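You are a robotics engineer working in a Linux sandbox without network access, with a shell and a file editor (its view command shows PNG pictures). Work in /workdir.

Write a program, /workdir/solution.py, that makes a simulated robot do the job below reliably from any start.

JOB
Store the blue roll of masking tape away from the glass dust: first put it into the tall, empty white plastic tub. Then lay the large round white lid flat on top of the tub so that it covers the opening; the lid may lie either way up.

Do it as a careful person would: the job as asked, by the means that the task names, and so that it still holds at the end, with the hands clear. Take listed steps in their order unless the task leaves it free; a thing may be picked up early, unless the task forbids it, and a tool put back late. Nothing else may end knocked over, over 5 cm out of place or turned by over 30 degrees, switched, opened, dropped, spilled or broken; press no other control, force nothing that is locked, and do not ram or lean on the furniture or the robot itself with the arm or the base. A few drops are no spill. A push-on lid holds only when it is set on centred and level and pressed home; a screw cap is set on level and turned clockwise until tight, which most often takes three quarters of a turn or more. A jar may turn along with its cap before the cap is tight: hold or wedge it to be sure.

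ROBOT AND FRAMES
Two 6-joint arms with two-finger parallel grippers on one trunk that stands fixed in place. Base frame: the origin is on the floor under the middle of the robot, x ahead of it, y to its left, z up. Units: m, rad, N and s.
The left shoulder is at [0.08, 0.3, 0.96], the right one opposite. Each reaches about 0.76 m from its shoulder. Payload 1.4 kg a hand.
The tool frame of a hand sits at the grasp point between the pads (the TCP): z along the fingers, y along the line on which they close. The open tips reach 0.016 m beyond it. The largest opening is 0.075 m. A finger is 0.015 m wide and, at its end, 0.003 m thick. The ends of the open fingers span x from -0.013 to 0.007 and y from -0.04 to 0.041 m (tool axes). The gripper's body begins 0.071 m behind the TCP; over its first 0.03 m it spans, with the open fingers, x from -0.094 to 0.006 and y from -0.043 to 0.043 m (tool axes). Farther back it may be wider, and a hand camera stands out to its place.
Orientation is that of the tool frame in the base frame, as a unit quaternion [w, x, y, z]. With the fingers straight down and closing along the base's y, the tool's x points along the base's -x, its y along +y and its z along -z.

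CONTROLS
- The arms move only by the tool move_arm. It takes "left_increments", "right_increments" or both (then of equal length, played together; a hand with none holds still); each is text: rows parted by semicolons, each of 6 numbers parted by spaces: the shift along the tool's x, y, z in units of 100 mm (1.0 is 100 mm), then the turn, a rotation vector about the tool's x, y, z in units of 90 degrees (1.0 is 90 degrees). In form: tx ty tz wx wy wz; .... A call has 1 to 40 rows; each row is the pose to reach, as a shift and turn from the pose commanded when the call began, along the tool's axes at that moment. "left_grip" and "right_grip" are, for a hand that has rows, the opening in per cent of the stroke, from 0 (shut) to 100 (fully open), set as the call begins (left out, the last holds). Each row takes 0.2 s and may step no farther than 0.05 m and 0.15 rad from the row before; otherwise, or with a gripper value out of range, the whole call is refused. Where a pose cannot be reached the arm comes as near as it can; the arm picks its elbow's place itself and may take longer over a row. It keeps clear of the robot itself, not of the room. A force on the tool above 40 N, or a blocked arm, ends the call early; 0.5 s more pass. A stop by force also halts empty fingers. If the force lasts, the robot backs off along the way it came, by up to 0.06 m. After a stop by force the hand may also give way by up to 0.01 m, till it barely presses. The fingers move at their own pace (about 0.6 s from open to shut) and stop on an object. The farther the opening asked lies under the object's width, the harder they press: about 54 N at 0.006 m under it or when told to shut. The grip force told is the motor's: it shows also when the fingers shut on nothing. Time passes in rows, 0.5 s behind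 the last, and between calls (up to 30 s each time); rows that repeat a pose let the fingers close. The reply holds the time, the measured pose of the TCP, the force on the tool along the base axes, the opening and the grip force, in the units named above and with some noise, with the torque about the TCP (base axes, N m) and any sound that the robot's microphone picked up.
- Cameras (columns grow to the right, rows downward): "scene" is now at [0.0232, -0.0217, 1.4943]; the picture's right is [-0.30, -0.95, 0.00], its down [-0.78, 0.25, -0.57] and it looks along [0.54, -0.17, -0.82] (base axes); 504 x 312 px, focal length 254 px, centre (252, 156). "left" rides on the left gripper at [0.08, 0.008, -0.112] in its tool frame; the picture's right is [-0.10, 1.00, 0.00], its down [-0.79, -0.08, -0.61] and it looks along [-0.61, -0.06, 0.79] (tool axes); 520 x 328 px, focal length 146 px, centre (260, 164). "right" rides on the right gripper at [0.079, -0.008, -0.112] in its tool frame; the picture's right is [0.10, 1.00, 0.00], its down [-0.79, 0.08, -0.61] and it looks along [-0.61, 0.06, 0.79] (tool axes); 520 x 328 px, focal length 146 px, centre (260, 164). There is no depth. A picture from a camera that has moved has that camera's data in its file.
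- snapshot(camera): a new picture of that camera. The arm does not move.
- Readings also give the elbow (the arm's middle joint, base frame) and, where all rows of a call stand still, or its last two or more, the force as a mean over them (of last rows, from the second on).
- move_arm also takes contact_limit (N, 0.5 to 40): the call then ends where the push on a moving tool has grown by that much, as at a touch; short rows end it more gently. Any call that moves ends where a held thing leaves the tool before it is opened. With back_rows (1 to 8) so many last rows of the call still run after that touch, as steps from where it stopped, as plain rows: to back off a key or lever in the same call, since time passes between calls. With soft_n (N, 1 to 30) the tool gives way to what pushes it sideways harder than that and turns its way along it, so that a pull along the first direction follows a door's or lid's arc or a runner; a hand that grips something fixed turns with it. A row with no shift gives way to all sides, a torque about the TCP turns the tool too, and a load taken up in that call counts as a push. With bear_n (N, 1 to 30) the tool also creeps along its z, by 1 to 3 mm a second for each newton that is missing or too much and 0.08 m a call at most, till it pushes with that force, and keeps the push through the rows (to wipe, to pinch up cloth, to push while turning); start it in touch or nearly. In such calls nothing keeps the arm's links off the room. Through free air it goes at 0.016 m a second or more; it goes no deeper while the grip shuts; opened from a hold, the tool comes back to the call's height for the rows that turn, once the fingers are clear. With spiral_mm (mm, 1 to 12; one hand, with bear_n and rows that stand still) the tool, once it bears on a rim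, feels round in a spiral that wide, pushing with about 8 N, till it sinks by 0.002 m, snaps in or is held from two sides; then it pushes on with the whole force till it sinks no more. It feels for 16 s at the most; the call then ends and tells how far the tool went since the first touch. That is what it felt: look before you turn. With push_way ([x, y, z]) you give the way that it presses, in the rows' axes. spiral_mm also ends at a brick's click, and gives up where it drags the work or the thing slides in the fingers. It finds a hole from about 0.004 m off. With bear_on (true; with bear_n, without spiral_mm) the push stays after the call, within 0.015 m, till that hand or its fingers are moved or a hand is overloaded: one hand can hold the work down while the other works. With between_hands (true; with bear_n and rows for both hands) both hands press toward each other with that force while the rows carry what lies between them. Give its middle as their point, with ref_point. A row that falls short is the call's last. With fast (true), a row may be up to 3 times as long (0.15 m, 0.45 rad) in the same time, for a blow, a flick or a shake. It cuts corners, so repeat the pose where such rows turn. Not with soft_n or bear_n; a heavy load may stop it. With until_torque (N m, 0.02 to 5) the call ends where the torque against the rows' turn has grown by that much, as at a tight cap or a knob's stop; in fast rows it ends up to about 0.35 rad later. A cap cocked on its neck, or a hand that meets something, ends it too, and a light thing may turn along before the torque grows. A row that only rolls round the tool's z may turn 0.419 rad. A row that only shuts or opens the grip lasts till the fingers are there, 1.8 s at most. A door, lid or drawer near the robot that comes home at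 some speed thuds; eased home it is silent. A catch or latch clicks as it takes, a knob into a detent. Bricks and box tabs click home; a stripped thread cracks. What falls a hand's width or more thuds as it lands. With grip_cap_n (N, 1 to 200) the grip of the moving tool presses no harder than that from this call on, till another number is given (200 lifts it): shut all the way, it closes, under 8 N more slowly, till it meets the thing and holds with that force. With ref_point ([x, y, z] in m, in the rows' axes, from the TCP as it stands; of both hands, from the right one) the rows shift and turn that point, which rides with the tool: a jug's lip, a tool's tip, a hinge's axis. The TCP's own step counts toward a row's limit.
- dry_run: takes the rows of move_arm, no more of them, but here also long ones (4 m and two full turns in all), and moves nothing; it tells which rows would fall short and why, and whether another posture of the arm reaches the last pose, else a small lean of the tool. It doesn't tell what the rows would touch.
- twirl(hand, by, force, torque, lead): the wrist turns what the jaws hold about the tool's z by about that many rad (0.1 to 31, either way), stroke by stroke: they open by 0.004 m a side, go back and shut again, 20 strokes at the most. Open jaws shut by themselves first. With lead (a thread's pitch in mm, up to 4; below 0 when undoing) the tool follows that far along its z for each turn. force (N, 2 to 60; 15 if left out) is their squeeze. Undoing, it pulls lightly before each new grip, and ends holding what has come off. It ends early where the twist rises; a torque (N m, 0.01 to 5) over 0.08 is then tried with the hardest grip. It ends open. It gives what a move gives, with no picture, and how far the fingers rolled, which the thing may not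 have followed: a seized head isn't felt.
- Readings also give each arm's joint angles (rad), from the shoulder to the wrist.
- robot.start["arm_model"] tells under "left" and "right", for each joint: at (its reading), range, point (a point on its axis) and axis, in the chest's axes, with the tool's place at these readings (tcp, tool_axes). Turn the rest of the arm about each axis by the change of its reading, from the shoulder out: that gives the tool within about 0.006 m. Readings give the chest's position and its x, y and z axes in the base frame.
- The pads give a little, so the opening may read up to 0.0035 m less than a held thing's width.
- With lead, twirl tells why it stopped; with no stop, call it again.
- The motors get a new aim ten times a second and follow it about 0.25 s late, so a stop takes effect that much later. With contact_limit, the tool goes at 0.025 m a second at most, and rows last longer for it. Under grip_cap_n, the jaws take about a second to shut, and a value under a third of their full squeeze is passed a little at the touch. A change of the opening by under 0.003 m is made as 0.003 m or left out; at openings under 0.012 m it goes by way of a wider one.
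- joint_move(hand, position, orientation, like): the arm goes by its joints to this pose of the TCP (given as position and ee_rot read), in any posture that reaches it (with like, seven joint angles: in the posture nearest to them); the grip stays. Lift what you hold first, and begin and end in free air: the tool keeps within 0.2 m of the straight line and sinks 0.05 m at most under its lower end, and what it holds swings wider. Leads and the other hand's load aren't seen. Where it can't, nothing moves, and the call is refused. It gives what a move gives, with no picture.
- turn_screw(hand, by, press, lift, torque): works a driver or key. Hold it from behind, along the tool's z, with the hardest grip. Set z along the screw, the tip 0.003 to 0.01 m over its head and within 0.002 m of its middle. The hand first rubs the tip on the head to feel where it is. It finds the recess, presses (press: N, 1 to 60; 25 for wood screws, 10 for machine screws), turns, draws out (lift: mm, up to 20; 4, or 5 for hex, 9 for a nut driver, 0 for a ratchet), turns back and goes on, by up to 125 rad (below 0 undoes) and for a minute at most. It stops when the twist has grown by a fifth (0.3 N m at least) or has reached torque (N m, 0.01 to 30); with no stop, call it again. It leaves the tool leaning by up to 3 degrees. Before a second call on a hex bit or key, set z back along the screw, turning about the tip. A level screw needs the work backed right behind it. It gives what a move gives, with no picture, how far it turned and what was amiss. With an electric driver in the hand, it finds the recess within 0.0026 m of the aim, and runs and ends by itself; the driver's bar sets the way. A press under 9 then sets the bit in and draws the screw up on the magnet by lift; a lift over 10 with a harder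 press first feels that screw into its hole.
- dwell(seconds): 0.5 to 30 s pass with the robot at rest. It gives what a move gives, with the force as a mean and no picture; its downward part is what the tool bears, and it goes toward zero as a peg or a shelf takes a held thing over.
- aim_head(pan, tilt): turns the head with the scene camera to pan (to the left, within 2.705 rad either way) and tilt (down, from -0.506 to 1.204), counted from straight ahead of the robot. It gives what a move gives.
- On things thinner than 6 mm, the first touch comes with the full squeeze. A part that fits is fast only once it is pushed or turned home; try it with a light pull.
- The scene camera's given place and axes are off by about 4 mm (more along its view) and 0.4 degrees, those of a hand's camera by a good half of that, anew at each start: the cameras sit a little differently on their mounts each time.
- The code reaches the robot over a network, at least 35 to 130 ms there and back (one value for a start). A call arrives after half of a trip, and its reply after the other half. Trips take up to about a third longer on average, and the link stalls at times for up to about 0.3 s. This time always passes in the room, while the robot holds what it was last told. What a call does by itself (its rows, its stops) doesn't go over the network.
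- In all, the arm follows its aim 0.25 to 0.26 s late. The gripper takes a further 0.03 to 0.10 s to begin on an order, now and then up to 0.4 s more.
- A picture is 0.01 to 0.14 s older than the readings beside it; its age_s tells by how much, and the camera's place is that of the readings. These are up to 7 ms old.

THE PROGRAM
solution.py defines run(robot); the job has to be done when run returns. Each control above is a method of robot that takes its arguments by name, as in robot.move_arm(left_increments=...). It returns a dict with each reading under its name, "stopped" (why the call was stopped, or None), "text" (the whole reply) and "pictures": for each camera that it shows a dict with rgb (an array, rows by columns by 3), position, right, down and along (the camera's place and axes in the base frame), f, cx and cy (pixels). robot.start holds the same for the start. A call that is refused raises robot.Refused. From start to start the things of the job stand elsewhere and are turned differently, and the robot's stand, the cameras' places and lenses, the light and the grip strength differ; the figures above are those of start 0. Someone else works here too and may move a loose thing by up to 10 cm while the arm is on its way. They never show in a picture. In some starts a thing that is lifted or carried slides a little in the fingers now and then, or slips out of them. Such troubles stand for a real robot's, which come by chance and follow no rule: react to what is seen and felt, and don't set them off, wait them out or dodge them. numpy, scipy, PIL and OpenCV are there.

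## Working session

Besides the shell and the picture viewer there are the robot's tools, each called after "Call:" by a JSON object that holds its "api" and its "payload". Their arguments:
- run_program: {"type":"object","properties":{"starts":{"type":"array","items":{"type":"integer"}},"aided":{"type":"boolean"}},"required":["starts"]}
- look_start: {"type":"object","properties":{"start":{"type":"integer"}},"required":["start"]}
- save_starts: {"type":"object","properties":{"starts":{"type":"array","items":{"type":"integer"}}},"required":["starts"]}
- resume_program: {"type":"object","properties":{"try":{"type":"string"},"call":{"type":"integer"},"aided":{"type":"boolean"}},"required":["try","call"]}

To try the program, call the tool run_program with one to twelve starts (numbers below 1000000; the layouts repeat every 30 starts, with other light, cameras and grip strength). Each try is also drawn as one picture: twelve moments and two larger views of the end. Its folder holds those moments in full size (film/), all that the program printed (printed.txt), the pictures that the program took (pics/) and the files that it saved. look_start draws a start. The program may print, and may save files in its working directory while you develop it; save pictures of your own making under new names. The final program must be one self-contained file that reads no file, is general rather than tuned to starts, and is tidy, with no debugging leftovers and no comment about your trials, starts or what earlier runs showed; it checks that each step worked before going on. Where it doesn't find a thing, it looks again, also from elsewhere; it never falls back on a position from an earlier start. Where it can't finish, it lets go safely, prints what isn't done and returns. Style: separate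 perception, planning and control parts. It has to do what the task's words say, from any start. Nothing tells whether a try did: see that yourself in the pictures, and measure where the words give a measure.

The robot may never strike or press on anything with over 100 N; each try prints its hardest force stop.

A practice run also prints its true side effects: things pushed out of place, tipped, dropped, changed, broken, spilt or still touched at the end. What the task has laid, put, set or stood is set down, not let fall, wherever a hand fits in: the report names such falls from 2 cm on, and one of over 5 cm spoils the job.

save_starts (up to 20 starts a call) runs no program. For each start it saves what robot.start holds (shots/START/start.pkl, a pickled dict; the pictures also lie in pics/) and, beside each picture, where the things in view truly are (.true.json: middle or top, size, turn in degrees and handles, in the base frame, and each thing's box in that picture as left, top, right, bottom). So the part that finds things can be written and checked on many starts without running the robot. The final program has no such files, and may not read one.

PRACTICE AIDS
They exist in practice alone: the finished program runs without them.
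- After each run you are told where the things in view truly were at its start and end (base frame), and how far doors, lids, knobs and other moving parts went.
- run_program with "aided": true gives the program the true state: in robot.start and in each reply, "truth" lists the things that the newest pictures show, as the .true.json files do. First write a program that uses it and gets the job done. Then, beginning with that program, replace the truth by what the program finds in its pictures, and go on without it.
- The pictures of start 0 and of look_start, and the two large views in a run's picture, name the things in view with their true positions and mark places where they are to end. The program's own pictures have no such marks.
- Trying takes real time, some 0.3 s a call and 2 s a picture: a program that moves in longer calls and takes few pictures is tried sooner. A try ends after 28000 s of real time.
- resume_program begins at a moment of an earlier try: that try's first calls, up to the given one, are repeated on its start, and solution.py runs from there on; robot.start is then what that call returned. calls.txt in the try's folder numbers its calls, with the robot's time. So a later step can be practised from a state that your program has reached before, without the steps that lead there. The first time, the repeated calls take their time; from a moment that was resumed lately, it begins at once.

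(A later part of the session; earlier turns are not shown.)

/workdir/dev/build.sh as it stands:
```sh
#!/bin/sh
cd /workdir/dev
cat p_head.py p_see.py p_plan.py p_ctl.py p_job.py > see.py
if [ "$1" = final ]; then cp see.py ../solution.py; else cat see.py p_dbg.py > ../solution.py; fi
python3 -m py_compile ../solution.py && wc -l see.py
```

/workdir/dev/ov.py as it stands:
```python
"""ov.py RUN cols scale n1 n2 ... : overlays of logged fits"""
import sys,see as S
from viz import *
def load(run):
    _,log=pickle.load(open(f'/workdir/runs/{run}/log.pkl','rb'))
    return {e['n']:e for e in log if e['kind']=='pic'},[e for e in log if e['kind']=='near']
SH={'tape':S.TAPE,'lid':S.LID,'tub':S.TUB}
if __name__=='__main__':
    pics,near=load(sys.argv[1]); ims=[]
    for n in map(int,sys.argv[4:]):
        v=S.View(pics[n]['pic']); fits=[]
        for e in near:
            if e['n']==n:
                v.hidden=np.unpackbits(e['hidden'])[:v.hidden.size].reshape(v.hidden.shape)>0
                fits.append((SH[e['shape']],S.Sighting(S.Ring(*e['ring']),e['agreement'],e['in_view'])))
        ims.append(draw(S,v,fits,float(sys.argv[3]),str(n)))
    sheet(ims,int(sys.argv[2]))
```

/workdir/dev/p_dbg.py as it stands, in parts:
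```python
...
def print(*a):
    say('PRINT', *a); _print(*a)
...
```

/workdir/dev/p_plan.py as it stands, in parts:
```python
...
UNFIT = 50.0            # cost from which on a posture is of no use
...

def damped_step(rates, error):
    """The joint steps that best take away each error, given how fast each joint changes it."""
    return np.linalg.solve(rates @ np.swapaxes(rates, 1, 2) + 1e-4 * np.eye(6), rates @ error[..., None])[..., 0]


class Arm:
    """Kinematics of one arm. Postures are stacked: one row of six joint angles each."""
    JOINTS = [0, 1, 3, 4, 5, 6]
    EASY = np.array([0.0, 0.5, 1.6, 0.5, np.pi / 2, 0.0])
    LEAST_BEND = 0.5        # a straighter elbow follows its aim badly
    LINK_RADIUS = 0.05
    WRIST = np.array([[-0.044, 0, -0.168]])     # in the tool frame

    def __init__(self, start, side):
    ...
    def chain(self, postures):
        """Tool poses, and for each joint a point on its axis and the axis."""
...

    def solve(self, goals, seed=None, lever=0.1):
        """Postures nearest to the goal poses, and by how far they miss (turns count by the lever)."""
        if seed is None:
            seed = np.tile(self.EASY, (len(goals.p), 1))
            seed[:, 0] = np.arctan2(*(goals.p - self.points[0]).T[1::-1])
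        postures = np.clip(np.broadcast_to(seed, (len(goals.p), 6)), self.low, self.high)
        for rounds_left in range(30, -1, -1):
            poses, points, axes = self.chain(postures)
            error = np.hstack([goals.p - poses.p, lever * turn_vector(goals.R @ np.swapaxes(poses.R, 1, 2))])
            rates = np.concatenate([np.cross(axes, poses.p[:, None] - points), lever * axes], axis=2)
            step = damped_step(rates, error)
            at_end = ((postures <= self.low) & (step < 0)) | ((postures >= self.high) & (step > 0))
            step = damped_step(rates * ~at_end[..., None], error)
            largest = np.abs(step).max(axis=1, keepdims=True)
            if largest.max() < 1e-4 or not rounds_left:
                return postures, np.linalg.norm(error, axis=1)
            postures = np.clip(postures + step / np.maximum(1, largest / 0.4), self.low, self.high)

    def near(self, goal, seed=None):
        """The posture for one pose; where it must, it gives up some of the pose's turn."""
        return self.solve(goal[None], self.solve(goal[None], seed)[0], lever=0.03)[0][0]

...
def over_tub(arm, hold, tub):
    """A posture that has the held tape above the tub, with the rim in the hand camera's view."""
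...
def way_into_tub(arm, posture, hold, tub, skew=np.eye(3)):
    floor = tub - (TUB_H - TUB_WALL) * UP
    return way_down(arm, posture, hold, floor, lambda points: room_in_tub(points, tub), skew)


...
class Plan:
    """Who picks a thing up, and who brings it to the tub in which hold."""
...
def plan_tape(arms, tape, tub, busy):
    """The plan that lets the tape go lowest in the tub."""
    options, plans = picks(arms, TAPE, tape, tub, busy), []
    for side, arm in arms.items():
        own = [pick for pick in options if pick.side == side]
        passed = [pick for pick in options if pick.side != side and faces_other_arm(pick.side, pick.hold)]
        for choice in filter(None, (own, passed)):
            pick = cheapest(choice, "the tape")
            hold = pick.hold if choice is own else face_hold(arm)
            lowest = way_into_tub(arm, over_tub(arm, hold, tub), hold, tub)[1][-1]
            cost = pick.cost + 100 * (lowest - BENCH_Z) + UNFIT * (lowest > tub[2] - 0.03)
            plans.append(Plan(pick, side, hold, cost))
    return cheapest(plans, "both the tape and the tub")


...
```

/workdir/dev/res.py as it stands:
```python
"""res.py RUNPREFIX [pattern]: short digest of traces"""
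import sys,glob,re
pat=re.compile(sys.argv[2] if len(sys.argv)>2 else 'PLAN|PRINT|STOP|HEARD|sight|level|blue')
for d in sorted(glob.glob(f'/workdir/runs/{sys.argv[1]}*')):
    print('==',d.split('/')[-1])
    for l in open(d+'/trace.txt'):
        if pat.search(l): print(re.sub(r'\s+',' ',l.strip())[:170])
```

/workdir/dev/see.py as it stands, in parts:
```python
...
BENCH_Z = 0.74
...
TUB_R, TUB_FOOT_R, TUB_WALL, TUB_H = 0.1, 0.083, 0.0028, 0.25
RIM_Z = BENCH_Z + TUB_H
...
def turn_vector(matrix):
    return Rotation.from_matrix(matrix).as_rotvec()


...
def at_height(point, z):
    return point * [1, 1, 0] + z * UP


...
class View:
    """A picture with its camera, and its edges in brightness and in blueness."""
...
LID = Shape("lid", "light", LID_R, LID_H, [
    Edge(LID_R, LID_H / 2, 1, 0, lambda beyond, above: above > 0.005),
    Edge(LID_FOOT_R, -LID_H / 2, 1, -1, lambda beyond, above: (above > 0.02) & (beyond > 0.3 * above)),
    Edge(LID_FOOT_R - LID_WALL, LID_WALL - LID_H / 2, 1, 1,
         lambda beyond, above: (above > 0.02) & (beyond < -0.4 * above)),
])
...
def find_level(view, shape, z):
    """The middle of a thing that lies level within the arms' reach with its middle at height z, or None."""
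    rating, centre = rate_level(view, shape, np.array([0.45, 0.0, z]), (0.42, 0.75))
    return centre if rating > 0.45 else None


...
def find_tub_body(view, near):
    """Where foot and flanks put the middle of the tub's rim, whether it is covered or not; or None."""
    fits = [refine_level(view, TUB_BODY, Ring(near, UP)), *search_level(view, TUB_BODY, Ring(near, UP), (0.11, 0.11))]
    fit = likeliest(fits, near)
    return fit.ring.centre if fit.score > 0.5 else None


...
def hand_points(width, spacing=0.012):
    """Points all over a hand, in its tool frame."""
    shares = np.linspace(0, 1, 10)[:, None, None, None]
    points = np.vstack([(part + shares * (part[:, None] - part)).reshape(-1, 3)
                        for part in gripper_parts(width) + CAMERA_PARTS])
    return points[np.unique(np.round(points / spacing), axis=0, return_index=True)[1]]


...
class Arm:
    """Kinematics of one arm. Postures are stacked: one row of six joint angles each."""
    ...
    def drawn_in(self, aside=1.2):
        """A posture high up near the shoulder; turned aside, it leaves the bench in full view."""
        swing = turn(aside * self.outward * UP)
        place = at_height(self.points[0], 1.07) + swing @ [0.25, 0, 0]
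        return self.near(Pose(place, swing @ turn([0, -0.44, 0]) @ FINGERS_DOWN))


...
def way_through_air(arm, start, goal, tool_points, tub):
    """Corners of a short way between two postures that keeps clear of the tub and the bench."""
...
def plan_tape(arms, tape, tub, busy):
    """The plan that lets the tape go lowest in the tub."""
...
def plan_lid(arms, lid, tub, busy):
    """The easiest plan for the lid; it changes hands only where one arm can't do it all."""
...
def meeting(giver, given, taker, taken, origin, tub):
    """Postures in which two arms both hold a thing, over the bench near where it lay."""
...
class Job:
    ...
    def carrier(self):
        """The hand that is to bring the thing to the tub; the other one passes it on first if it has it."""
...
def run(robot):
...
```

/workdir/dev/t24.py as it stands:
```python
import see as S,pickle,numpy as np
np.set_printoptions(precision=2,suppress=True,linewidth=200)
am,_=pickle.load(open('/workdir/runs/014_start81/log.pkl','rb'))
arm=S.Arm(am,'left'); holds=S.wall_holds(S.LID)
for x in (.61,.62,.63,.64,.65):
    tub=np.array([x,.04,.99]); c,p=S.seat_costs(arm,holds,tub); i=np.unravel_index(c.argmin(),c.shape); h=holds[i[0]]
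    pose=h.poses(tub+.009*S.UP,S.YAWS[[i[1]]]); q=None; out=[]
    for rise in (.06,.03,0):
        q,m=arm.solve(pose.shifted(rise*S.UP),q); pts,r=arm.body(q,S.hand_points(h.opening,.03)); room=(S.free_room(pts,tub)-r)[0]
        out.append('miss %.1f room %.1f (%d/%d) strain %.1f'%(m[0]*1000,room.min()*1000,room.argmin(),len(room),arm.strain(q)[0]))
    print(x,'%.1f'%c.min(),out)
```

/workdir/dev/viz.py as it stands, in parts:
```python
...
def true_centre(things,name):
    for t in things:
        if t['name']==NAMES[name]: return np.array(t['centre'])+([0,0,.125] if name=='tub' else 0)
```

```bash
cd /workdir/dev; python3 - <<'E'
s=open('p_plan.py').read()
old=s[s.index("    def solve(self, goals"):s.index("    def near(self")]
new='''    def errors(self, postures, goals, lever):
        """How far the tool is from its goals (turns count by the lever), and how fast each joint moves it."""
        poses, points, axes = self.chain(postures)
        return (np.hstack([goals.p - poses.p, lever * turn_vector(goals.R @ np.swapaxes(poses.R, 1, 2))]),
                np.concatenate([np.cross(axes, poses.p[:, None] - points), lever * axes], axis=2))

    def solve(self, goals, seed=None, lever=0.1):
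        """Postures nearest to the goal poses, and by how far they miss."""
        if seed is None:
            seed = np.tile(self.EASY, (len(goals.p), 1))
            seed[:, 0] = np.arctan2(*(goals.p - self.points[0]).T[1::-1])
        postures = np.clip(np.broadcast_to(seed, (len(goals.p), 6)), self.low, self.high)
        error, rates = self.errors(postures, goals, lever)
        damping = np.full(len(postures), 1e-4)
        for _ in range(30):
            step = damped_step(rates, error, damping)
            at_end = ((postures <= self.low) & (step < 0)) | ((postures >= self.high) & (step > 0))
            step = damped_step(rates * ~at_end[..., None], error, damping)
            largest = np.abs(step).max(axis=1, keepdims=True)
            if largest.max() < 1e-4:
                break
            trial = np.clip(postures + step / np.maximum(1, largest / 0.4), self.low, self.high)
            new_error, new_rates = self.errors(trial, goals, lever)
            better = np.linalg.norm(new_error, axis=1) < np.linalg.norm(error, axis=1)
            postures[better], error[better], rates[better] = trial[better], new_error[better], new_rates[better]
            damping = np.where(better, np.maximum(1e-4, damping / 3), 10 * damping)
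        return postures, np.linalg.norm(error, axis=1)

'''
s=s.replace(old,new)
old=s[s.index("def damped_step"):s.index("class Arm:")]
new='''def damped_step(rates, error, damping):
    """The joint steps that best take away each error, given how fast each joint changes it."""
    stiffness = rates @ np.swapaxes(rates, 1, 2) + np.multiply.outer(damping, np.eye(6))
    return np.linalg.solve(stiffness, rates @ error[..., None])[..., 0]


'''
s=s.replace(old,new)
old=s[s.index("            lowest = way_into_tub(arm, over_tub(arm, hold, tub), hold, tub)[1][-1]"):s.index("            plans.append(Plan(pick, side, hold, cost))")]
new='''            heights = way_into_tub(arm, over_tub(arm, hold, tub), hold, tub)[1]
            enters = heights[0] > tub[2] and heights[-1] < tub[2] - 0.03
            cost = pick.cost + 100 * (heights[-1] - BENCH_Z) if enters else UNFIT
'''
s=s.replace(old,new)
open('p_plan.py','w').write(s)
E
./build.sh; python3 t24.py; time python3 t25.py
```

```text
1292 see.py
0.61 2.2 ['miss 2.1 room 75.0 (48/85) strain 1.8', 'miss 0.0 room 45.1 (48/85) strain 0.4', 'miss 0.0 room 15.1 (48/85) strain 0.2']
0.62 3.0 ['miss 4.8 room 75.0 (48/85) strain 1.7', 'miss 0.0 room 45.1 (48/85) strain 1.0', 'miss 0.0 room 15.1 (48/85) strain 0.2']
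0.63 4.5 ['miss 7.5 room 74.9 (55/85) strain 1.8', 'miss 1.0 room 45.1 (55/85) strain 1.8', 'miss 0.0 room 15.1 (62/85) strain 0.3']
0.64 6.4 ['miss 10.2 room 74.8 (55/85) strain 1.8', 'miss 3.9 room 45.1 (55/85) strain 1.8', 'miss 0.0 room 15.1 (62/85) strain 0.9']
0.65 9.3 ['miss 12.9 room 74.8 (55/85) strain 1.8', 'miss 6.7 room 45.0 (55/85) strain 1.8', 'miss 0.9 room 15.1 (55/85) strain 1.8']
 0 tub [ 0.5  -0.37] tape l>r cost 0.0 fall 49 meet [0.5  0.08 0.9 ] | lid r>r slant 30 cost 1.1 | 1.0s
 1 tub [ 0.54 -0.32] tape l>r cost 0.0 fall 49 meet [0.52 0.08 0.9 ] | lid r>r slant 30 cost 1.5 | 0.7s
 2 tub [ 0.57 -0.23] tape l>r cost 0.6 fall 51 meet [0.53 0.26 0.9 ] | lid r>r slant 35 cost 1.4 | 0.7s
 3 tub [ 0.52 -0.38] tape l>r cost 0.0 fall 49 meet [0.44 0.17 0.9 ] | lid r>r slant 30 cost 0.5 | 1.0s
 4 tub [ 0.47 -0.34] tape l>r cost 0.0 fall 49 meet [0.42 0.19 0.9 ] | lid r>r slant 30 cost 0.4 | 1.0s
 5 tub [ 0.49 -0.29] tape l>r cost 0.0 fall 49 meet [0.44 0.17 0.9 ] | lid r>r slant 25 cost 1.1 | 1.0s
 6 tub [ 0.48 -0.28] tape l>r cost 0.2 fall 49 meet [0.48 0.22 0.9 ] | lid r>r slant 30 cost 1.4 | 0.7s
 7 tub [ 0.53 -0.33] tape l>r cost 0.0 fall 49 meet [0.43 0.11 0.98] | lid r>r slant 30 cost 0.7 | 1.1s
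 8 tub [ 0.52 -0.38] tape l>r cost 0.0 fall 49 meet [0.42 0.17 0.98] | lid r>r slant 30 cost 0.4 | 1.0s
 9 tub [ 0.52 -0.36] tape l>r cost 0.0 fall 49 meet [0.44 0.2  0.9 ] | lid r>r slant 30 cost 0.4 | 1.0s
10 tub [ 0.51 -0.35] tape l>r cost 0.0 fall 49 meet [0.48 0.14 0.9 ] | lid r>r slant 30 cost 0.8 | 1.0s
11 tub [ 0.47 -0.42] tape l>r cost 0.0 fall 49 meet [0.45 0.08 0.98] | lid r>r slant 30 cost 0.5 | 1.0s
12 tub [ 0.53 -0.33] tape l>r cost 0.0 fall 49 meet [0.46 0.13 0.9 ] | lid r>r slant 35 cost 1.3 | 1.0s
13 tub [ 0.52 -0.43] tape l>r cost 0.0 fall 49 meet [0.53 0.13 0.9 ] | lid r>r slant 30 cost 0.5 | 0.6s
14 tub [ 0.44 -0.31] tape l>r cost 0.0 fall 49 meet [0.55 0.17 0.9 ] | lid r>r slant 30 cost 1.2 | 0.7s
15 tub [ 0.56 -0.27] tape l>r cost 0.4 fall 49 meet [0.54 0.25 0.9 ] | lid r>r slant 35 cost 1.0 | 0.7s
16 tub [ 0.53 -0.45] tape l>r cost 0.1 fall 49 meet [0.49 0.14 0.9 ] | lid r>r slant 30 cost 0.6 | 1.0s
17 tub [ 0.53 -0.27] tape l>r cost 0.0 fall 49 meet [0.46 0.3  0.9 ] | lid r>r slant 30 cost 0.6 | 0.8s
18 tub [ 0.51 -0.38] tape l>r cost 0.0 fall 49 meet [0.41 0.13 0.98] | lid r>r slant 30 cost 0.7 | 1.0s
19 tub [ 0.62 -0.15] tape l>r cost 0.5 fall 83 meet [0.32 0.2  0.98] | lid r>r slant 45 cost 2.3 | 1.1s
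20 tub [ 0.56 -0.36] tape l>r cost 0.0 fall 52 meet [0.53 0.15 0.9 ] | lid r>r slant 35 cost 1.3 | 0.7s
21 tub [0.59 0.05] tape l>l cost 0.1 fall 112 meet  | lid l>l slant 45 cost 2.6 | 0.7s
22 tub [ 0.44 -0.47] tape l>r cost 0.0 fall 49 meet [0.54 0.09 0.9 ] | lid r>r slant 30 cost 0.4 | 0.9s
23 tub [ 0.49 -0.29] tape l>r cost 0.0 fall 49 meet [0.45 0.2  0.9 ] | lid r>r slant 30 cost 1.0 | 1.1s
24 tub [ 0.54 -0.41] tape l>r cost 0.0 fall 49 meet [0.52 0.13 0.9 ] | lid r>r slant 30 cost 0.7 | 0.9s
25 tub [ 0.54 -0.28] tape l>r cost 0.8 fall 49 meet [0.51 0.24 0.9 ] | lid r>r slant 30 cost 0.5 | 0.7s
26 tub [ 0.46 -0.44] tape l>r cost 0.0 fall 49 meet [0.5  0.12 0.9 ] | lid r>r slant 30 cost 0.5 | 0.9s
27 tub [ 0.48 -0.32] tape l>r cost 0.0 fall 49 meet [0.51 0.19 0.9 ] | lid r>r slant 30 cost 0.6 | 0.7s
28 tub [ 0.55 -0.41] tape l>r cost 0.0 fall 49 meet [0.47 0.05 0.9 ] | lid r>r slant 35 cost 1.0 | 0.9s
29 tub [ 0.51 -0.29] tape l>r cost 0.6 fall 49 meet [0.53 0.2  0.9 ] | lid r>r slant 30 cost 0.4 | 0.7s
real	0m48.446s
user	1m35.970s
sys	0m0.183s
```

```bash
cd /workdir/dev; cat > t26.py <<'E'
"""offline plans with things displaced"""
import time,see as S,sys
from viz import *
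from see import *
from multiprocessing import Pool
np.set_printoptions(precision=3,suppress=True,linewidth=200)
def one(a):
    i,which,d=a
    s=pickle.load(open(f'../shots/{i}/start.pkl','rb')); T=sum([json.load(open(f'../shots/{i}/pics/000_{c}.true.json'))['things'] for c in ('scene','left','right')],[])
    X={n:true_centre(T,n) for n in ('tape','lid','tub')}; X[which]=X[which]+d; tape,lid,tub=X['tape'],X['lid'],at_height(X['tub'],RIM_Z)
    A={h:S.Arm(s,h) for h in ('left','right')}; busy=lambda p:0*p[...,0]
    out='%2d %s %s '%(i,which,X[which][:2])
    if which!='lid':
      try:
        P=S.plan_tape(A,tape,tub,busy); arm=A[P.carrier]; q=over_tub(arm,P.hold,tub); h=way_into_tub(arm,q,P.hold,tub)[1]
        if P.carrier!=P.pick.side: meeting(A[P.pick.side],P.pick.hold,arm,P.hold,tape,tub)
        way_through_air(arm,arm.drawn_in(),q,np.vstack([hand_points(.03,.03),P.hold.points()]),tub)
        out+='tape %s>%s cost %.1f top %.0f fall %.0f'%(P.pick.side[0],P.carrier[0],P.pick.cost,(h[0]-RIM_Z)*1000,(h[-1]-BENCH_Z-TUB_WALL)*1000)
      except Setback as e: out+='TAPE FAIL %s'%e
    if which!='tape':
      try:
        L=S.plan_lid(A,lid,tub,busy); out+=' | lid %s>%s cost %.1f'%(L.pick.side[0],L.carrier[0],L.cost)
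        if L.carrier!=L.pick.side: meeting(A[L.pick.side],L.pick.hold,A[L.carrier],L.hold,lid,tub)
      except Setback as e: out+=' LID FAIL %s'%e
    return out
if __name__=='__main__':
    J=[]
    for i in (19,21,2):
        for d in ((.015,0),(.03,0),(.05,0),(0,-.03),(0,.03),(0,-.08),(0,.08),(-.08,0)): J.append((i,'tub',np.array([*d,0])))
        for w in ('tape','lid'):
            for a in range(0,360,60): J.append((i,w,.1*np.array([np.cos(np.radians(a)),np.sin(np.radians(a)),0])))
    for r in Pool(2).imap(one,J): print(r)
E
time python3 t26.py
```

```text
19 tub [ 0.632 -0.154] tape l>r cost 0.2 top 50 fall 95 | lid r>r cost 2.5
19 tub [ 0.647 -0.154] tape l>r cost 0.2 top 51 fall 104 | lid r>r cost 3.0
19 tub [ 0.667 -0.154] tape r>r cost 0.1 top 39 fall 109 | lid r>r cost 5.2
19 tub [ 0.617 -0.184] tape l>r cost 0.2 top 50 fall 79 | lid r>r cost 1.9
19 tub [ 0.617 -0.124] tape l>r cost 0.2 top 50 fall 87 | lid r>r cost 2.5
19 tub [ 0.617 -0.234] tape l>r cost 0.2 top 50 fall 74 | lid r>r cost 1.4
19 tub [ 0.617 -0.074] tape l>r cost 0.2 top 51 fall 104 | lid r>r cost 3.2
19 tub [ 0.537 -0.154] tape l>r cost 0.2 top 50 fall 49 | lid r>r cost 1.3
19 tape [0.372 0.211] tape l>r cost 0.0 top 50 fall 83
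19 tape [0.322 0.298] tape l>r cost 0.2 top 50 fall 83
19 tape [0.222 0.298] tape l>r cost 0.4 top 50 fall 83
19 tape [0.172 0.211] TAPE FAIL no arm reaches both the tape and the tub
19 tape [0.222 0.124] tape l>r cost 0.1 top 50 fall 83
19 tape [0.322 0.124] tape l>r cost 0.0 top 50 fall 83
19 lid [0.545 0.049]  | lid r>r cost 2.7
19 lid [0.495 0.136]  | lid r>r cost 2.0
19 lid [0.395 0.136]  | lid r>r cost 1.9
19 lid [0.345 0.049]  | lid r>r cost 1.9
19 lid [ 0.395 -0.038]  | lid r>r cost 2.0
19 lid [ 0.495 -0.038]  | lid r>r cost 2.8
21 tub [0.608 0.046] tape l>l cost 0.1 top 42 fall 110 | lid l>l cost 3.3
21 tub [0.623 0.046] tape l>l cost 0.1 top 40 fall 112 | lid l>l cost 4.4
21 tub [0.643 0.046] tape l>l cost 0.1 top 38 fall 118 | lid l>l cost 7.9
21 tub [0.593 0.016] tape l>l cost 0.1 top 42 fall 110 | lid l>l cost 3.3
21 tub [0.593 0.076] tape l>l cost 0.1 top 45 fall 114 | lid l>l cost 2.4
21 tub [ 0.593 -0.034] tape l>r cost 0.2 top 50 fall 99 | lid r>r cost 2.4
21 tub [0.593 0.126] tape l>l cost 0.1 top 48 fall 116 | lid l>l cost 1.7
21 tub [0.513 0.046] tape l>r cost 0.2 top 50 fall 79 | lid l>l cost 1.9
21 tape [0.322 0.477] tape l>l cost 0.0 top 44 fall 112
21 tape [0.272 0.564] tape l>l cost 0.0 top 44 fall 112
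21 tape [0.172 0.564] tape l>l cost 0.1 top 44 fall 112
21 tape [0.122 0.477] tape l>l cost 0.3 top 44 fall 112
21 tape [0.172 0.39 ] TAPE FAIL no arm reaches both the tape and the tub
21 tape [0.272 0.39 ] tape l>l cost 0.2 top 44 fall 112
21 lid [0.451 0.273]  | lid l>l cost 2.2
21 lid [0.401 0.36 ]  | lid l>l cost 2.2
21 lid [0.301 0.36 ]  | lid l>l cost 2.7
21 lid [0.251 0.273]  | lid l>l cost 3.0
21 lid [0.301 0.186]  | lid l>l cost 2.6
21 lid [0.401 0.186]  | lid l>l cost 2.5
 2 tub [ 0.584 -0.227] tape l>r cost 0.0 top 50 fall 55 | lid r>r cost 1.6
 2 tub [ 0.599 -0.227] tape l>r cost 0.0 top 50 fall 62 | lid r>r cost 1.7
 2 tub [ 0.619 -0.227] tape l>r cost 0.0 top 50 fall 74 | lid r>r cost 1.9
 2 tub [ 0.569 -0.257] tape l>r cost 0.0 top 50 fall 51 | lid r>r cost 0.8
 2 tub [ 0.569 -0.197] tape l>r cost 0.0 top 50 fall 51 | lid r>r cost 1.9
 2 tub [ 0.569 -0.307] tape l>r cost 0.0 top 50 fall 52 | lid r>r cost 0.8
 2 tub [ 0.569 -0.147] tape l>r cost 0.0 top 50 fall 55 | lid r>r cost 2.2
 2 tub [ 0.489 -0.227] tape l>r cost 0.0 top 50 fall 49 | lid r>r cost 0.8
 2 tape [0.641 0.301] tape l>r cost 0.1 top 50 fall 51
 2 tape [0.591 0.388] tape l>r cost 0.0 top 50 fall 51
 2 tape [0.491 0.388] tape l>r cost 0.0 top 50 fall 51
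 2 tape [0.441 0.301] tape l>r cost 0.0 top 50 fall 51
 2 tape [0.491 0.214] tape l>r cost 0.0 top 50 fall 51
 2 tape [0.591 0.214] tape l>r cost 0.0 top 50 fall 51
 2 lid [0.688 0.068]  | lid l>r cost 16.3
 2 lid [0.638 0.155]  | lid l>r cost 15.5
 2 lid [0.538 0.155]  | lid r>r cost 1.3
 2 lid [0.488 0.068]  | lid r>r cost 0.8
 2 lid [ 0.538 -0.019]  | lid r>r cost 1.7
 2 lid [ 0.638 -0.019]  | lid r>r cost 2.0
real	0m57.446s
user	1m53.365s
sys	0m0.414s
```

```bash
cd /workdir/dev; ./build.sh; cat >> ../solution.py <<'E'
_cheapest = cheapest
def cheapest(options, what):
    options = list(options)
    if what == "both the lid and the tub" and STATE.setdefault('relay', 0) < 2:
        STATE['relay'] += 1
        options = [o for o in options if o.pick.side != o.carrier] or options
    return _cheapest(options, what)
E
```

```text
1292 see.py
```

Call:
{"api": "run_program", "payload": {"starts": [62,75,109,111], "aided": true}}

```text
start 62: the program ran to its end; ended at 163 s after 84 calls; force stops 0; side effects: none; picture: runs/015_start62/film.png
truly, at the start (base frame, m): masking tape middle [0.541, 0.301, 0.752], turned 167.0 degrees; kiln wash tub middle [0.569, -0.227, 0.865], turned -25.0 degrees; kiln wash tub lid middle [0.588, 0.068, 0.749], turned -93.0 degrees; marker pen middle [0.6, 0.47, 0.749], turned -90.0 degrees; lighter button middle [0.755, 0.237, 0.761], slid to -0.0 (shut 0.0, open 0.006); spark lighter middle [0.755, 0.208, 0.75], turned -90.0 degrees; glass mashing tweezers middle [0.8, 0.225, 0.748], turned -90.0 degrees; coral base on its handle middle [0.774, 0.541, 0.767], turned -90.0 degrees; tweezer arm middle [0.812, 0.203, 0.748], turned to -0.0 degrees (shut 0.0, open 5.0)
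truly, at the end (base frame, m): kiln wash tub middle [0.569, -0.227, 0.865], turned -25.0 degrees; kiln wash tub lid middle [0.571, -0.229, 0.999], turned -123.0 degrees
truly, parts that move: lighter button slides from 0 (shut) to 6 (open) mm: -0 at the start, -0 to -0 on the way, -0 at the end; tweezer arm turns from 0 (shut) to 5 (open) degrees: -0 at the start, -0 to -0 on the way, -0 at the end; ultraviolet lamp slider slides from 0 (shut) to 8 (open) mm: -0 at the start, -0 to -0 on the way, -0 at the end; kiln door turns from 0 (shut) to 92 (open) degrees: 0 at the start, 0 to 0 on the way, 0 at the end; kiln rod flap turns from 0 (shut) to 120 (open) degrees: -0 at the start, -0 to -0 on the way, -0 at the end
Done: the tape is in the tub and the lid covers it.

start 75: the program ran to its end; ended at 194 s after 105 calls; force stops 0; side effects: none; picture: runs/015_start75/film.png
truly, at the start (base frame, m): masking tape middle [0.548, 0.297, 0.752], turned -123.0 degrees; kiln wash tub middle [0.563, -0.271, 0.865], turned 24.0 degrees; kiln wash tub lid middle [0.608, 0.058, 0.749], turned -8.0 degrees; marker pen middle [0.6, 0.47, 0.749], turned -90.0 degrees; lighter button middle [0.755, 0.237, 0.761], slid to -0.0 (shut 0.0, open 0.006); spark lighter middle [0.755, 0.208, 0.75], turned -90.0 degrees; glass mashing tweezers middle [0.8, 0.225, 0.748], turned -90.0 degrees; coral base on its handle middle [0.774, 0.541, 0.767], turned -90.0 degrees; tweezer arm middle [0.812, 0.203, 0.748], turned to -0.0 degrees (shut 0.0, open 5.0)
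truly, at the end (base frame, m): kiln wash tub middle [0.563, -0.271, 0.865], turned 24.0 degrees; kiln wash tub lid middle [0.564, -0.271, 0.999], turned -48.0 degrees
truly, parts that move: lighter button slides from 0 (shut) to 6 (open) mm: -0 at the start, -0 to -0 on the way, -0 at the end; tweezer arm turns from 0 (shut) to 5 (open) degrees: -0 at the start, -0 to -0 on the way, -0 at the end; kiln door turns from 0 (shut) to 92 (open) degrees: 0 at the start, 0 to 0 on the way, 0 at the end; kiln rod flap turns from 0 (shut) to 120 (open) degrees: -0 at the start, -0 to -0 on the way, -0 at the end; ultraviolet lamp slider slides from 0 (shut) to 8 (open) mm: -0 at the start, -0 to -0 on the way, -0 at the end
Done: the tape is in the tub and the lid covers it.

start 109: the program ran to its end; ended at 176 s after 94 calls; force stops 0; side effects: none; picture: runs/015_start109/film.png
truly, at the start (base frame, m): masking tape middle [0.272, 0.211, 0.752], turned -118.0 degrees; kiln wash tub middle [0.617, -0.154, 0.865], turned -70.0 degrees; kiln wash tub lid middle [0.445, 0.049, 0.749], turned -45.0 degrees; lighter button middle [0.437, 0.277, 0.761], slid to -0.0 (shut 0.0, open 0.006); spark lighter middle [0.458, 0.256, 0.75], turned -45.0 degrees; glass mashing tweezers middle [0.477, 0.301, 0.748], turned -45.0 degrees; tweezer arm middle [0.501, 0.294, 0.748], turned to -0.0 degrees (shut 0.0, open 5.0); tungsten pick middle [0.499, 0.343, 0.747], turned -45.0 degrees; graphite reamer middle [0.521, 0.362, 0.749], turned -45.0 degrees; coral base on its handle middle [0.235, 0.505, 0.767], turned -45.0 degrees; graphite paddle middle [0.582, 0.373, 0.75], turned -45.0 degrees; marker pen middle [0.163, 0.332, 0.749], turned -45.0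 degrees; blue wave on its handle middle [0.429, 0.518, 0.77], turned 46.0 degrees; ultraviolet hand lamp middle [0.624, 0.09, 0.754], turned -45.0 degrees; frit dish middle [0.693, 0.205, 0.753], turned -45.0 degrees; green turtle on its handle middle [0.399, 0.604, 0.748], turned 45.0 degrees
truly, at the end (base frame, m): kiln wash tub middle [0.617, -0.154, 0.865], turned -70.0 degrees; kiln wash tub lid middle [0.617, -0.154, 0.999], turned -41.0 degrees; coral base on its handle middle [0.235, 0.505, 0.767], turned -45.0 degrees; clear glass tube middle [0.297, 0.692, 0.766], turned 45.0 degrees; marker pen middle [0.163, 0.332, 0.749], turned -45.0 degrees; thin clear rod middle [0.276, 0.714, 0.761], turned 45.0 degrees; white glass rod middle [0.228, 0.752, 0.761], turned 45.0 degrees; luminescent green rod middle [0.258, 0.739, 0.761], turned 45.0 degrees; coral glass rod middle [0.205, 0.772, 0.761], turned 45.0 degrees; rod rack middle [0.244, 0.746, 0.753], turned -45.0 degrees; blue wave on its handle middle [0.429, 0.518, 0.77], turned 46.0 degrees; green turtle on its handle middle [0.399, 0.604, 0.748], turned 45.0 degrees
truly, parts that move: lighter button slides from 0 (shut) to 6 (open) mm: -0 at the start, -0 to -0 on the way, -0 at the end; tweezer arm turns from 0 (shut) to 5 (open) degrees: -0 at the start, -0 to -0 on the way, -0 at the end; hood fan switch turns from 0 (shut) to 90 (open) degrees: 0 at the start, 0 to 0 on the way, 0 at the end
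Setback: the lid has moved.
Done: the tape is in the tub and the lid covers it.

start 111: the program ran to its end; ended at 264 s after 134 calls; force stops 0; side effects: none; picture: runs/015_start111/film.png
truly, at the start (base frame, m): masking tape middle [0.222, 0.477, 0.752], turned 121.0 degrees; kiln wash tub middle [0.593, 0.046, 0.865], turned 90.0 degrees; kiln wash tub lid middle [0.351, 0.273, 0.749], turned 58.0 degrees; coral base on its handle middle [0.129, 0.753, 0.767], turned -45.0 degrees; spark lighter middle [0.352, 0.504, 0.75], turned -45.0 degrees; marker pen middle [0.057, 0.58, 0.749], turned -45.0 degrees; lighter button middle [0.331, 0.525, 0.761], slid to -0.0 (shut 0.0, open 0.006); tungsten pick middle [0.392, 0.59, 0.747], turned -45.0 degrees; glass mashing tweezers middle [0.371, 0.548, 0.748], turned -45.0 degrees; graphite reamer middle [0.415, 0.61, 0.749], turned -45.0 degrees; tweezer arm middle [0.395, 0.541, 0.748], turned to -0.0 degrees (shut 0.0, open 5.0); blue wave on its handle middle [0.323, 0.766, 0.77], turned 46.0 degrees; graphite paddle middle [0.476, 0.62, 0.75], turned -45.0 degrees; green turtle on its handle middle [0.293, 0.851, 0.748], turned 45.0 degrees; clear glass tube middle [0.191, 0.94, 0.766], turned 45.0 degrees; thin clear rod middle [0.17, 0.961, 0.761], turned 45.0 degrees
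truly, at the end (base frame, m): kiln wash tub middle [0.594, 0.043, 0.865], turned 91.0 degrees; kiln wash tub lid middle [0.597, 0.042, 0.999], turned 75.0 degrees; lighter button middle [0.341, 0.539, 0.761], slid to -0.0 (shut 0.0, open 0.006); spark lighter middle [0.364, 0.521, 0.75], turned -37.0 degrees; glass mashing tweezers middle [0.371, 0.549, 0.748], turned -44.0 degrees; tungsten pick middle [0.392, 0.59, 0.747], turned -45.0 degrees; tweezer arm middle [0.396, 0.542, 0.748], turned to -0.0 degrees (shut 0.0, open 5.0); graphite reamer middle [0.415, 0.61, 0.749], turned -45.0 degrees
truly, parts that move: lighter button slides from 0 (shut) to 6 (open) mm: -0 at the start, -0 to -0 on the way, -0 at the end; tweezer arm turns from 0 (shut) to 5 (open) degrees: -0 at the start, -0 to -0 on the way, -0 at the end; ultraviolet lamp slider slides from 0 (shut) to 8 (open) mm: -0 at the start, -0 to -0 on the way, -0 at the end; kiln door turns from 0 (shut) to 92 (open) degrees: 0 at the start, 0 to 0 on the way, 0 at the end; kiln rod flap turns from 0 (shut) to 120 (open) degrees: -0 at the start, -0 to -0 on the way, -0 at the end
Setback: the tape left the left hand.
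Setback: the tape isn't seen in the tub.
Setback: the lid has moved.
Done: the tape is in the tub and the lid covers it.
```

```bash
cd /workdir/dev; python3 res.py 015_ 'PLAN|PRINT|STOP|OFFSET \[| arc |blue|HEARD'; python3 res.py 015_start111 '.' | sed -n '/PLAN tape/,/PRINT Setback: the tape left/p' | tail -12;  python3 res.py 015_start109 '.' | sed -n '/PLAN lid/,/OFFSET/p' | grep -E 'pic|PRINT|sight'
```

```text
== 015_start109
16.5 PLAN tape left [ 3.4 -47. 9.3] slant 20 at [310.4 229.9 762.4] carrier right [ 0. -1. 0.] cost 0.2 8.3
87.0 blue 0.047
94.0 PLAN lid left [ 5.5 -105.2 11.7] slant 25 at [461. 148.3 762. ] carrier right [-0.7 0. -0.7] cost 0.0 16.0
104.0 PRINT Setback: the lid has moved.
113.8 PLAN lid left [ 5.5 -105.2 11.7] slant 25 at [396.9 192.5 762. ] carrier right [-0.7 0. -0.7] cost 0.0 16.0
164.2 pic 25 arc [-2. -0.6 5.6] agr 0.77 view 0.40
176.2 OFFSET [ 1.8 -0.4 0. ] true [ 0. 0. 999.]
176.2 PRINT Done: the tape is in the tub and the lid covers it.
== 015_start111
16.6 PLAN tape left [ 3.4 47. 9.3] slant 20 at [262.5 480.6 762.4] carrier left [-0.3 0. -0.9] cost 0.2 11.8
32.5 STOP stopped in row 9 (left hand): the held thing left the tool; the commanded pose is now the measured one
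32.5 PRINT Setback: the tape left the left hand.
36.1 PLAN tape left [ 3.4 47. 9.3] slant 20 at [346.8 431.6 762.4] carrier left [-0.3 0. -0.9] cost 0.0 11.7
78.4 blue 0.000
78.4 PRINT Setback: the tape isn't seen in the tub.
117.5 blue 0.031
126.5 PLAN lid right [ 7.2 105.2 10.3] slant 35 at [396.3 185.7 761.6] carrier left [-0.7 0. -0.7] cost 0.4 16.5
142.4 PRINT Setback: the lid has moved.
158.4 PLAN lid right [ 7.2 105.2 10.3] slant 35 at [390.2 145.5 761.6] carrier left [-0.7 0. -0.7] cost 0.6 16.8
217.9 pic 32 arc [ 0.6 -0.1 2. ] agr 0.79 view 0.41
231.4 OFFSET [ 6.4 -1.2 0. ] true [ 6. -1. 999.]
231.4 PLAN lid left [ 8.3 105.2 8.3] slant 45 at [ 499.8 -6.4 1010.8] carrier left [-0.7 0. -0.7] cost 1.3 1.3
250.4 pic 39 arc [-0.6 -1.7 -2. ] agr 0.90 view 0.30
264.3 OFFSET [ 3.8 -0.8 0. ] true [ 3. -1. 999.]
264.3 PRINT Done: the tape is in the tub and the lid covers it.
== 015_start62
16.5 PLAN tape left [ 4.2 -47. 9. ] slant 25 at [542.3 348.7 762.5] carrier right [ 0. -1. 0.] cost 0.0 5.5
91.7 blue 0.052
98.5 PLAN lid left [ 5.5 -105.2 11.7] slant 25 at [582.6 172.4 762. ] carrier right [-0.6 0. -0.8] cost 0.1 15.6
151.4 pic 22 arc [-1.9 0. -1.4] agr 0.91 view 0.32
162.6 OFFSET [ 3.1 -3.5 0. ] true [ 2. -2. 999.]
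162.6 PRINT Done: the tape is in the tub and the lid covers it.
== 015_start75
16.5 PLAN tape left [ 4.2 -47. 9. ] slant 25 at [554. 335.6 762.5] carrier right [ 0. -1. 0.] cost 0.0 5.4
91.4 blue 0.050
98.0 PLAN lid left [ 5.5 -105.2 11.7] slant 25 at [581.2 148.2 762. ] carrier right [-0.6 0. -0.8] cost 0.1 15.6
152.5 pic 22 arc [-1.3 1.9 -1.7] agr 0.89 view 0.34
164.0 OFFSET [ 7.5 -3.9 0. ] true [ 2. -1. 999.]
164.0 PLAN lid right [ 7.2 -105.2 10.3] slant 35 at [ 521.1 -190.6 1011.6] carrier right [-0.6 0. -0.8] cost 0.4 0.4
181.5 pic 29 arc [ 5.8 -3.8 -2.7] agr 0.89 view 0.23
193.7 OFFSET [ 3. -0.9 0. ] true [ 1. 0. 999.]
193.7 PRINT Done: the tape is in the tub and the lid covers it.
250.4 pic 39 arc [-0.6 -1.7 -2. ] agr 0.90 view 0.30
252.6 move left to [ 503.9 3.9 1017.9] err [-0.4 -0.1 -3.6] [-0.1 0.8 -0.8 0.9 -0.6 -0.2] w 0.0035 F [6.1, -1.7, 1.8]
252.6 pic 40 near lid score 0.84 agr 0.96 view 0.58 d [-0.8 -0.2 0.6] dlean 0.1
252.6 hold lid [ 3.2 104.8 11.6] [-70.9 0.2 -70.5] truth [ 594. 43. 1005.]
254.2 move left to [ 504.7 4.2 1005.3] err [ 1.1 -0.5 1.3] [-0.1 0.1 -0.4 0. -0.2 0.1] w 0.0035 F [6.0, -1.1, 2.7]
255.8 grip left 21 w 0.0154 F [0.6, 0.1, -0.5]
257.1 move left to [ 505.8 3.7 1056.7] err [ 0.3 -0.8 3.6] [ 0.1 -0.8 0.9 -1. -0. -0. ] w 0.0154 F [-5.3, 3.6, -3.5]
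264.3 move left to [ 150.5 533.1 1070. ] err [-1.5 -1.9 -1.4] [-0.2 -1. 1.2 -0.7 -0.1 0.1] w 0.0154 F [1.5, 2.3, 1.7]
264.3 pic 41 top lid
264.3 body [1.8 0.3 0. ]
264.3 OFFSET [ 3.8 -0.8 0. ] true [ 3. -1. 999.]
264.3 PRINT Done: the tape is in the tub and the lid covers it.
101.8 pic 14 near lid score 0.89 agr 0.92 view 0.84 d [-1.8 2.7 4. ] dlean 1.4
101.8 sight lid [439.4 49.9 751.1] skew [1.2 0.7 0. ] err [-5.6 0.9 2.1]
104.0 pic 15 near lid score 0.75 agr 0.82 view 0.69 d [-35.7 20.8 -6.3] dlean 5.5
104.0 PRINT Setback: the lid has moved.
113.8 pic 16 top tub
121.0 pic 17 near lid score 0.90 agr 0.93 view 0.86 d [-1.2 3.5 3.7] dlean 1.4
121.0 sight lid [358. 99.4 751.4] skew [1.1 0.8 0. ] err [-6. 1.4 2.4]
123.2 pic 18 near lid score 0.86 agr 0.92 view 0.74 d [ 0.3 0.5 -0.1] dlean 0.1
123.2 sight lid [358.2 99.9 751.3] skew [1.2 0.9 0. ] err [-5.8 1.9 2.3]
124.6 pic 19 near lid score 0.84 agr 0.92 view 0.70 d [ 0.2 -0.1 -0.2] dlean 0.1
124.6 sight lid [358.4 99.8 751. ] skew [1.2 0.9 0. ] err [-5.6 1.8 2. ]
130.7 pic 20 near lid score 0.82 agr 0.93 view 0.59 d [5.8 2.6 3.5] dlean 0.4
142.9 pic 21 near lid score 0.82 agr 0.89 view 0.70 d [ 5.4 16.2 13.9] dlean 4.4
142.9 sight lid [361.5 107.8 907.4] skew [-4.3 1.2 0. ] err [-1.5 1.8 12.4]
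145.1 pic 22 near lid score 0.83 agr 0.90 view 0.73 d [ 1.4 -0.9 0.2] dlean 0.2
145.1 sight lid [363. 106.8 907.4] skew [-4.3 1.1 0. ] err [ 0. 1.8 12.4]
146.5 pic 23 near lid score 0.83 agr 0.89 view 0.75 d [ 0.7 1.5 -0.4] dlean 0.2
146.5 sight lid [363.6 108.2 906.9] skew [-4.4 1.2 0. ] err [ 0.6 3.2 11.9]
160.7 pic 24 near lid score 0.74 agr 0.84 view 0.59 d [-0.3 -1.3 1.8] dlean 0.3
160.7 pic 24 near tub score 0.75 agr 0.80 view 0.74 d [12.5 0.9 5.2] dlean 2.7
160.7 sight tub [ 619.9 -158.8 995.5] skew [-2. 1.8 0. ] err [ 2.9 -4.8 5.5]
164.2 pic 25 near lid score 0.76 agr 0.88 view 0.56 d [-2.4 -2.9 1.8] dlean 0.1
164.2 pic 25 arc [-2. -0.6 5.6] agr 0.77 view 0.40
166.3 pic 26 near lid score 0.76 agr 0.88 view 0.56 d [-0. -0.3 -0.4] dlean 0.0
176.2 pic 27 top lid
```

View /workdir/runs/015_start111/film.png

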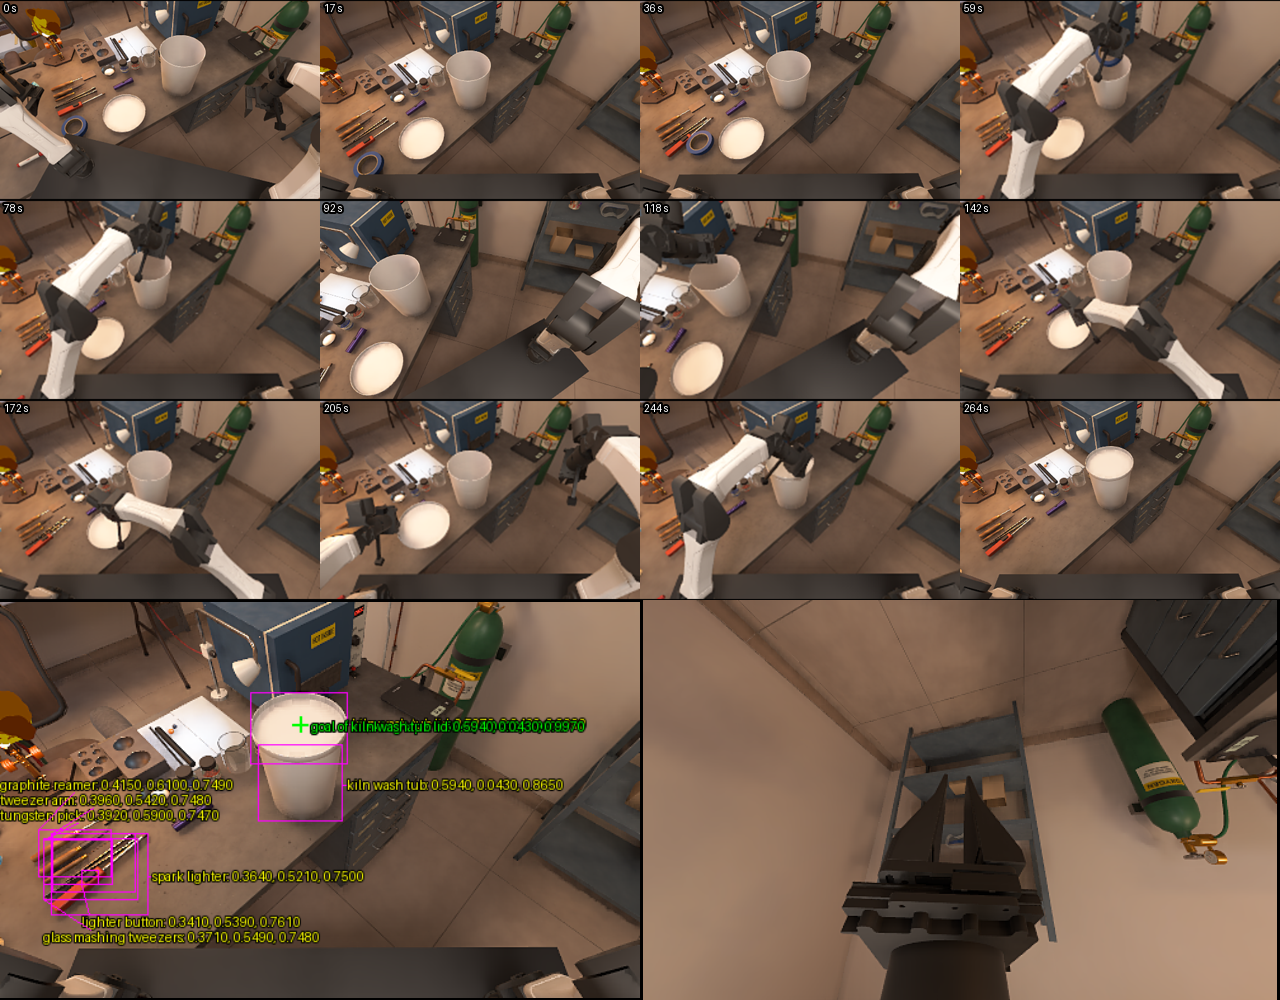

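```bash
cd /workdir/dev; python3 res.py 015_start75 'body|level tub|OFFSET|top'; cat > t27.py <<'E'
"""tub-body fits over all head pictures with parked arms"""
import see as S,glob,sys
from ov import *
from multiprocessing import Pool
np.set_printoptions(precision=1,suppress=True,linewidth=200)
def one(run):
    try: pics,near=load(run.split('/')[-1])
    except Exception as e: return ''
    sc=[p for p in pics.values() if p['camera']=='scene']; out=run.split('/')[-1].ljust(13); tub=None
    for p in sc:
        v=S.View(p['pic']); c=true_centre(p['truth'],'tub'); l=true_centre(p['truth'],'lid')
        if c is None or l is None or max(p['readings'][h+'_position'][0] for h in('left','right'))>.17: continue
        if l[2]<.76:
            t=S.find_level(v,S.TUB,.99)
            if t is None: continue
            tub=t; t0=c; b=S.find_tub_body(v,tub); b0=b
        elif l[2]<1.001 and tub is not None:
            b=S.find_tub_body(v,tub)
            out+=' | %s'%(None if b is None or b0 is None else ((b-b0)-(c-t0))[:2]*1000)
    return out[:150]
if __name__=='__main__':
    for r in Pool(2).imap(one,sorted(glob.glob('/workdir/runs/01*'))): print(r)
E
python3 t27.py
```

```text
== 015_start75
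16.5 pic 1 level tub 0.99 [ 570. -279.9 990. ] err [ 7. -8.9 0. ]
16.5 body [-3.6 0.8 0. ]
98.0 pic 13 top tub
98.0 OFFSET None true [ 45. 329. 749.]
98.0 pic 13 level tub 0.99 [ 569.9 -279.9 990. ] err [ 6.9 -8.9 0. ]
98.0 body [-1.7 -0.3 0. ]
164.0 pic 24 top lid
164.0 body [-5.4 1.8 0. ]
164.0 OFFSET [ 7.5 -3.9 0. ] true [ 2. -1. 999.]
193.7 pic 31 top lid
193.7 body [ 2. -2.4 0. ]
193.7 OFFSET [ 3. -0.9 0. ] true [ 1. 0. 999.]
010_start0    | [ 0.2 -0.2]
010_start19   | [ 0.2 -0.1]
010_start2    | [0.  0.1] | [-0.2  0.2] | [-0.4  0.3] | [0.1 0.2] | [0. 0.]
010_start21  
010_start3    | [-0.1 -0. ]
010_start7    | [-0.2  0.1]
011_start1   
011_start10   | [0.1 0.6] | [0.  0.6]
011_start12   | [-0.4  0. ] | [ 0.5 -0.6]
011_start13   | [ 0. -0.] | [-0. -0.] | [-0.1  0. ]
011_start15   | [ 0.5 -0.4] | [ 0.1 -0.1] | [ 0.1 -0.2]
011_start21  
011_start6    | [-0.   0.1] | [-0.4  0.2]
011_start9   
012_start1    | [-0.1  0.2]
012_start16   | [ 0.2 -0.3]
012_start17   | [-0.1 -0.1]
012_start18   | [-0.  0.]
012_start20   | [ 0.4 -0.2]
012_start21   | [0.  0.1] | [0.1 0.1] | [-0.1  0.1]
012_start22   | [0.  0.1]
012_start9    | [ 0.3 -0.3]
013_start22   | [ 0. -0.] | [-0.   0.1] | [0. 0.]
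013_start23   | [-0.  0.]
013_start24   | [-0.2  0.2]
013_start25   | [-0.5  0.4]
013_start27   | [ 0. -0.] | [ 0.  -0.3] | [ 0.3 -0.5]
013_start28   | [ 0.1 -0. ]
013_start29   | [ 0.  -0.1]
013_start49   | [-1.9  0.6]
014_start35   | [-0.1 -0.2] | [-0.4 -0.1]
014_start52   | [ 0.1 -0.2] | [-0.1  0.2]
014_start57   | [-0. -0.] | [-0.  0.]
014_start58   | [ 0.1 -0.1]
014_start79   | [-1.4  0.4] | [-1.6  0.4]
014_start81   | [0.3 0.1] | [-0.2  0. ] | [-0.  0.] | [0.  0.1] | [-0.  0.] | [-0.2 -0.1] | [0.2 0. ] | [-0.   0.1] | [0.3 0.1] | [-0.1  0.1]
015_start109  | [ 0.9 -0.3]
015_start111  | [0.1 0. ] | [0.1 0. ]
015_start62   | [-0.4  0.1]
015_start75   | [-3.7  2.1] | [ 0.6 -0.4]
```

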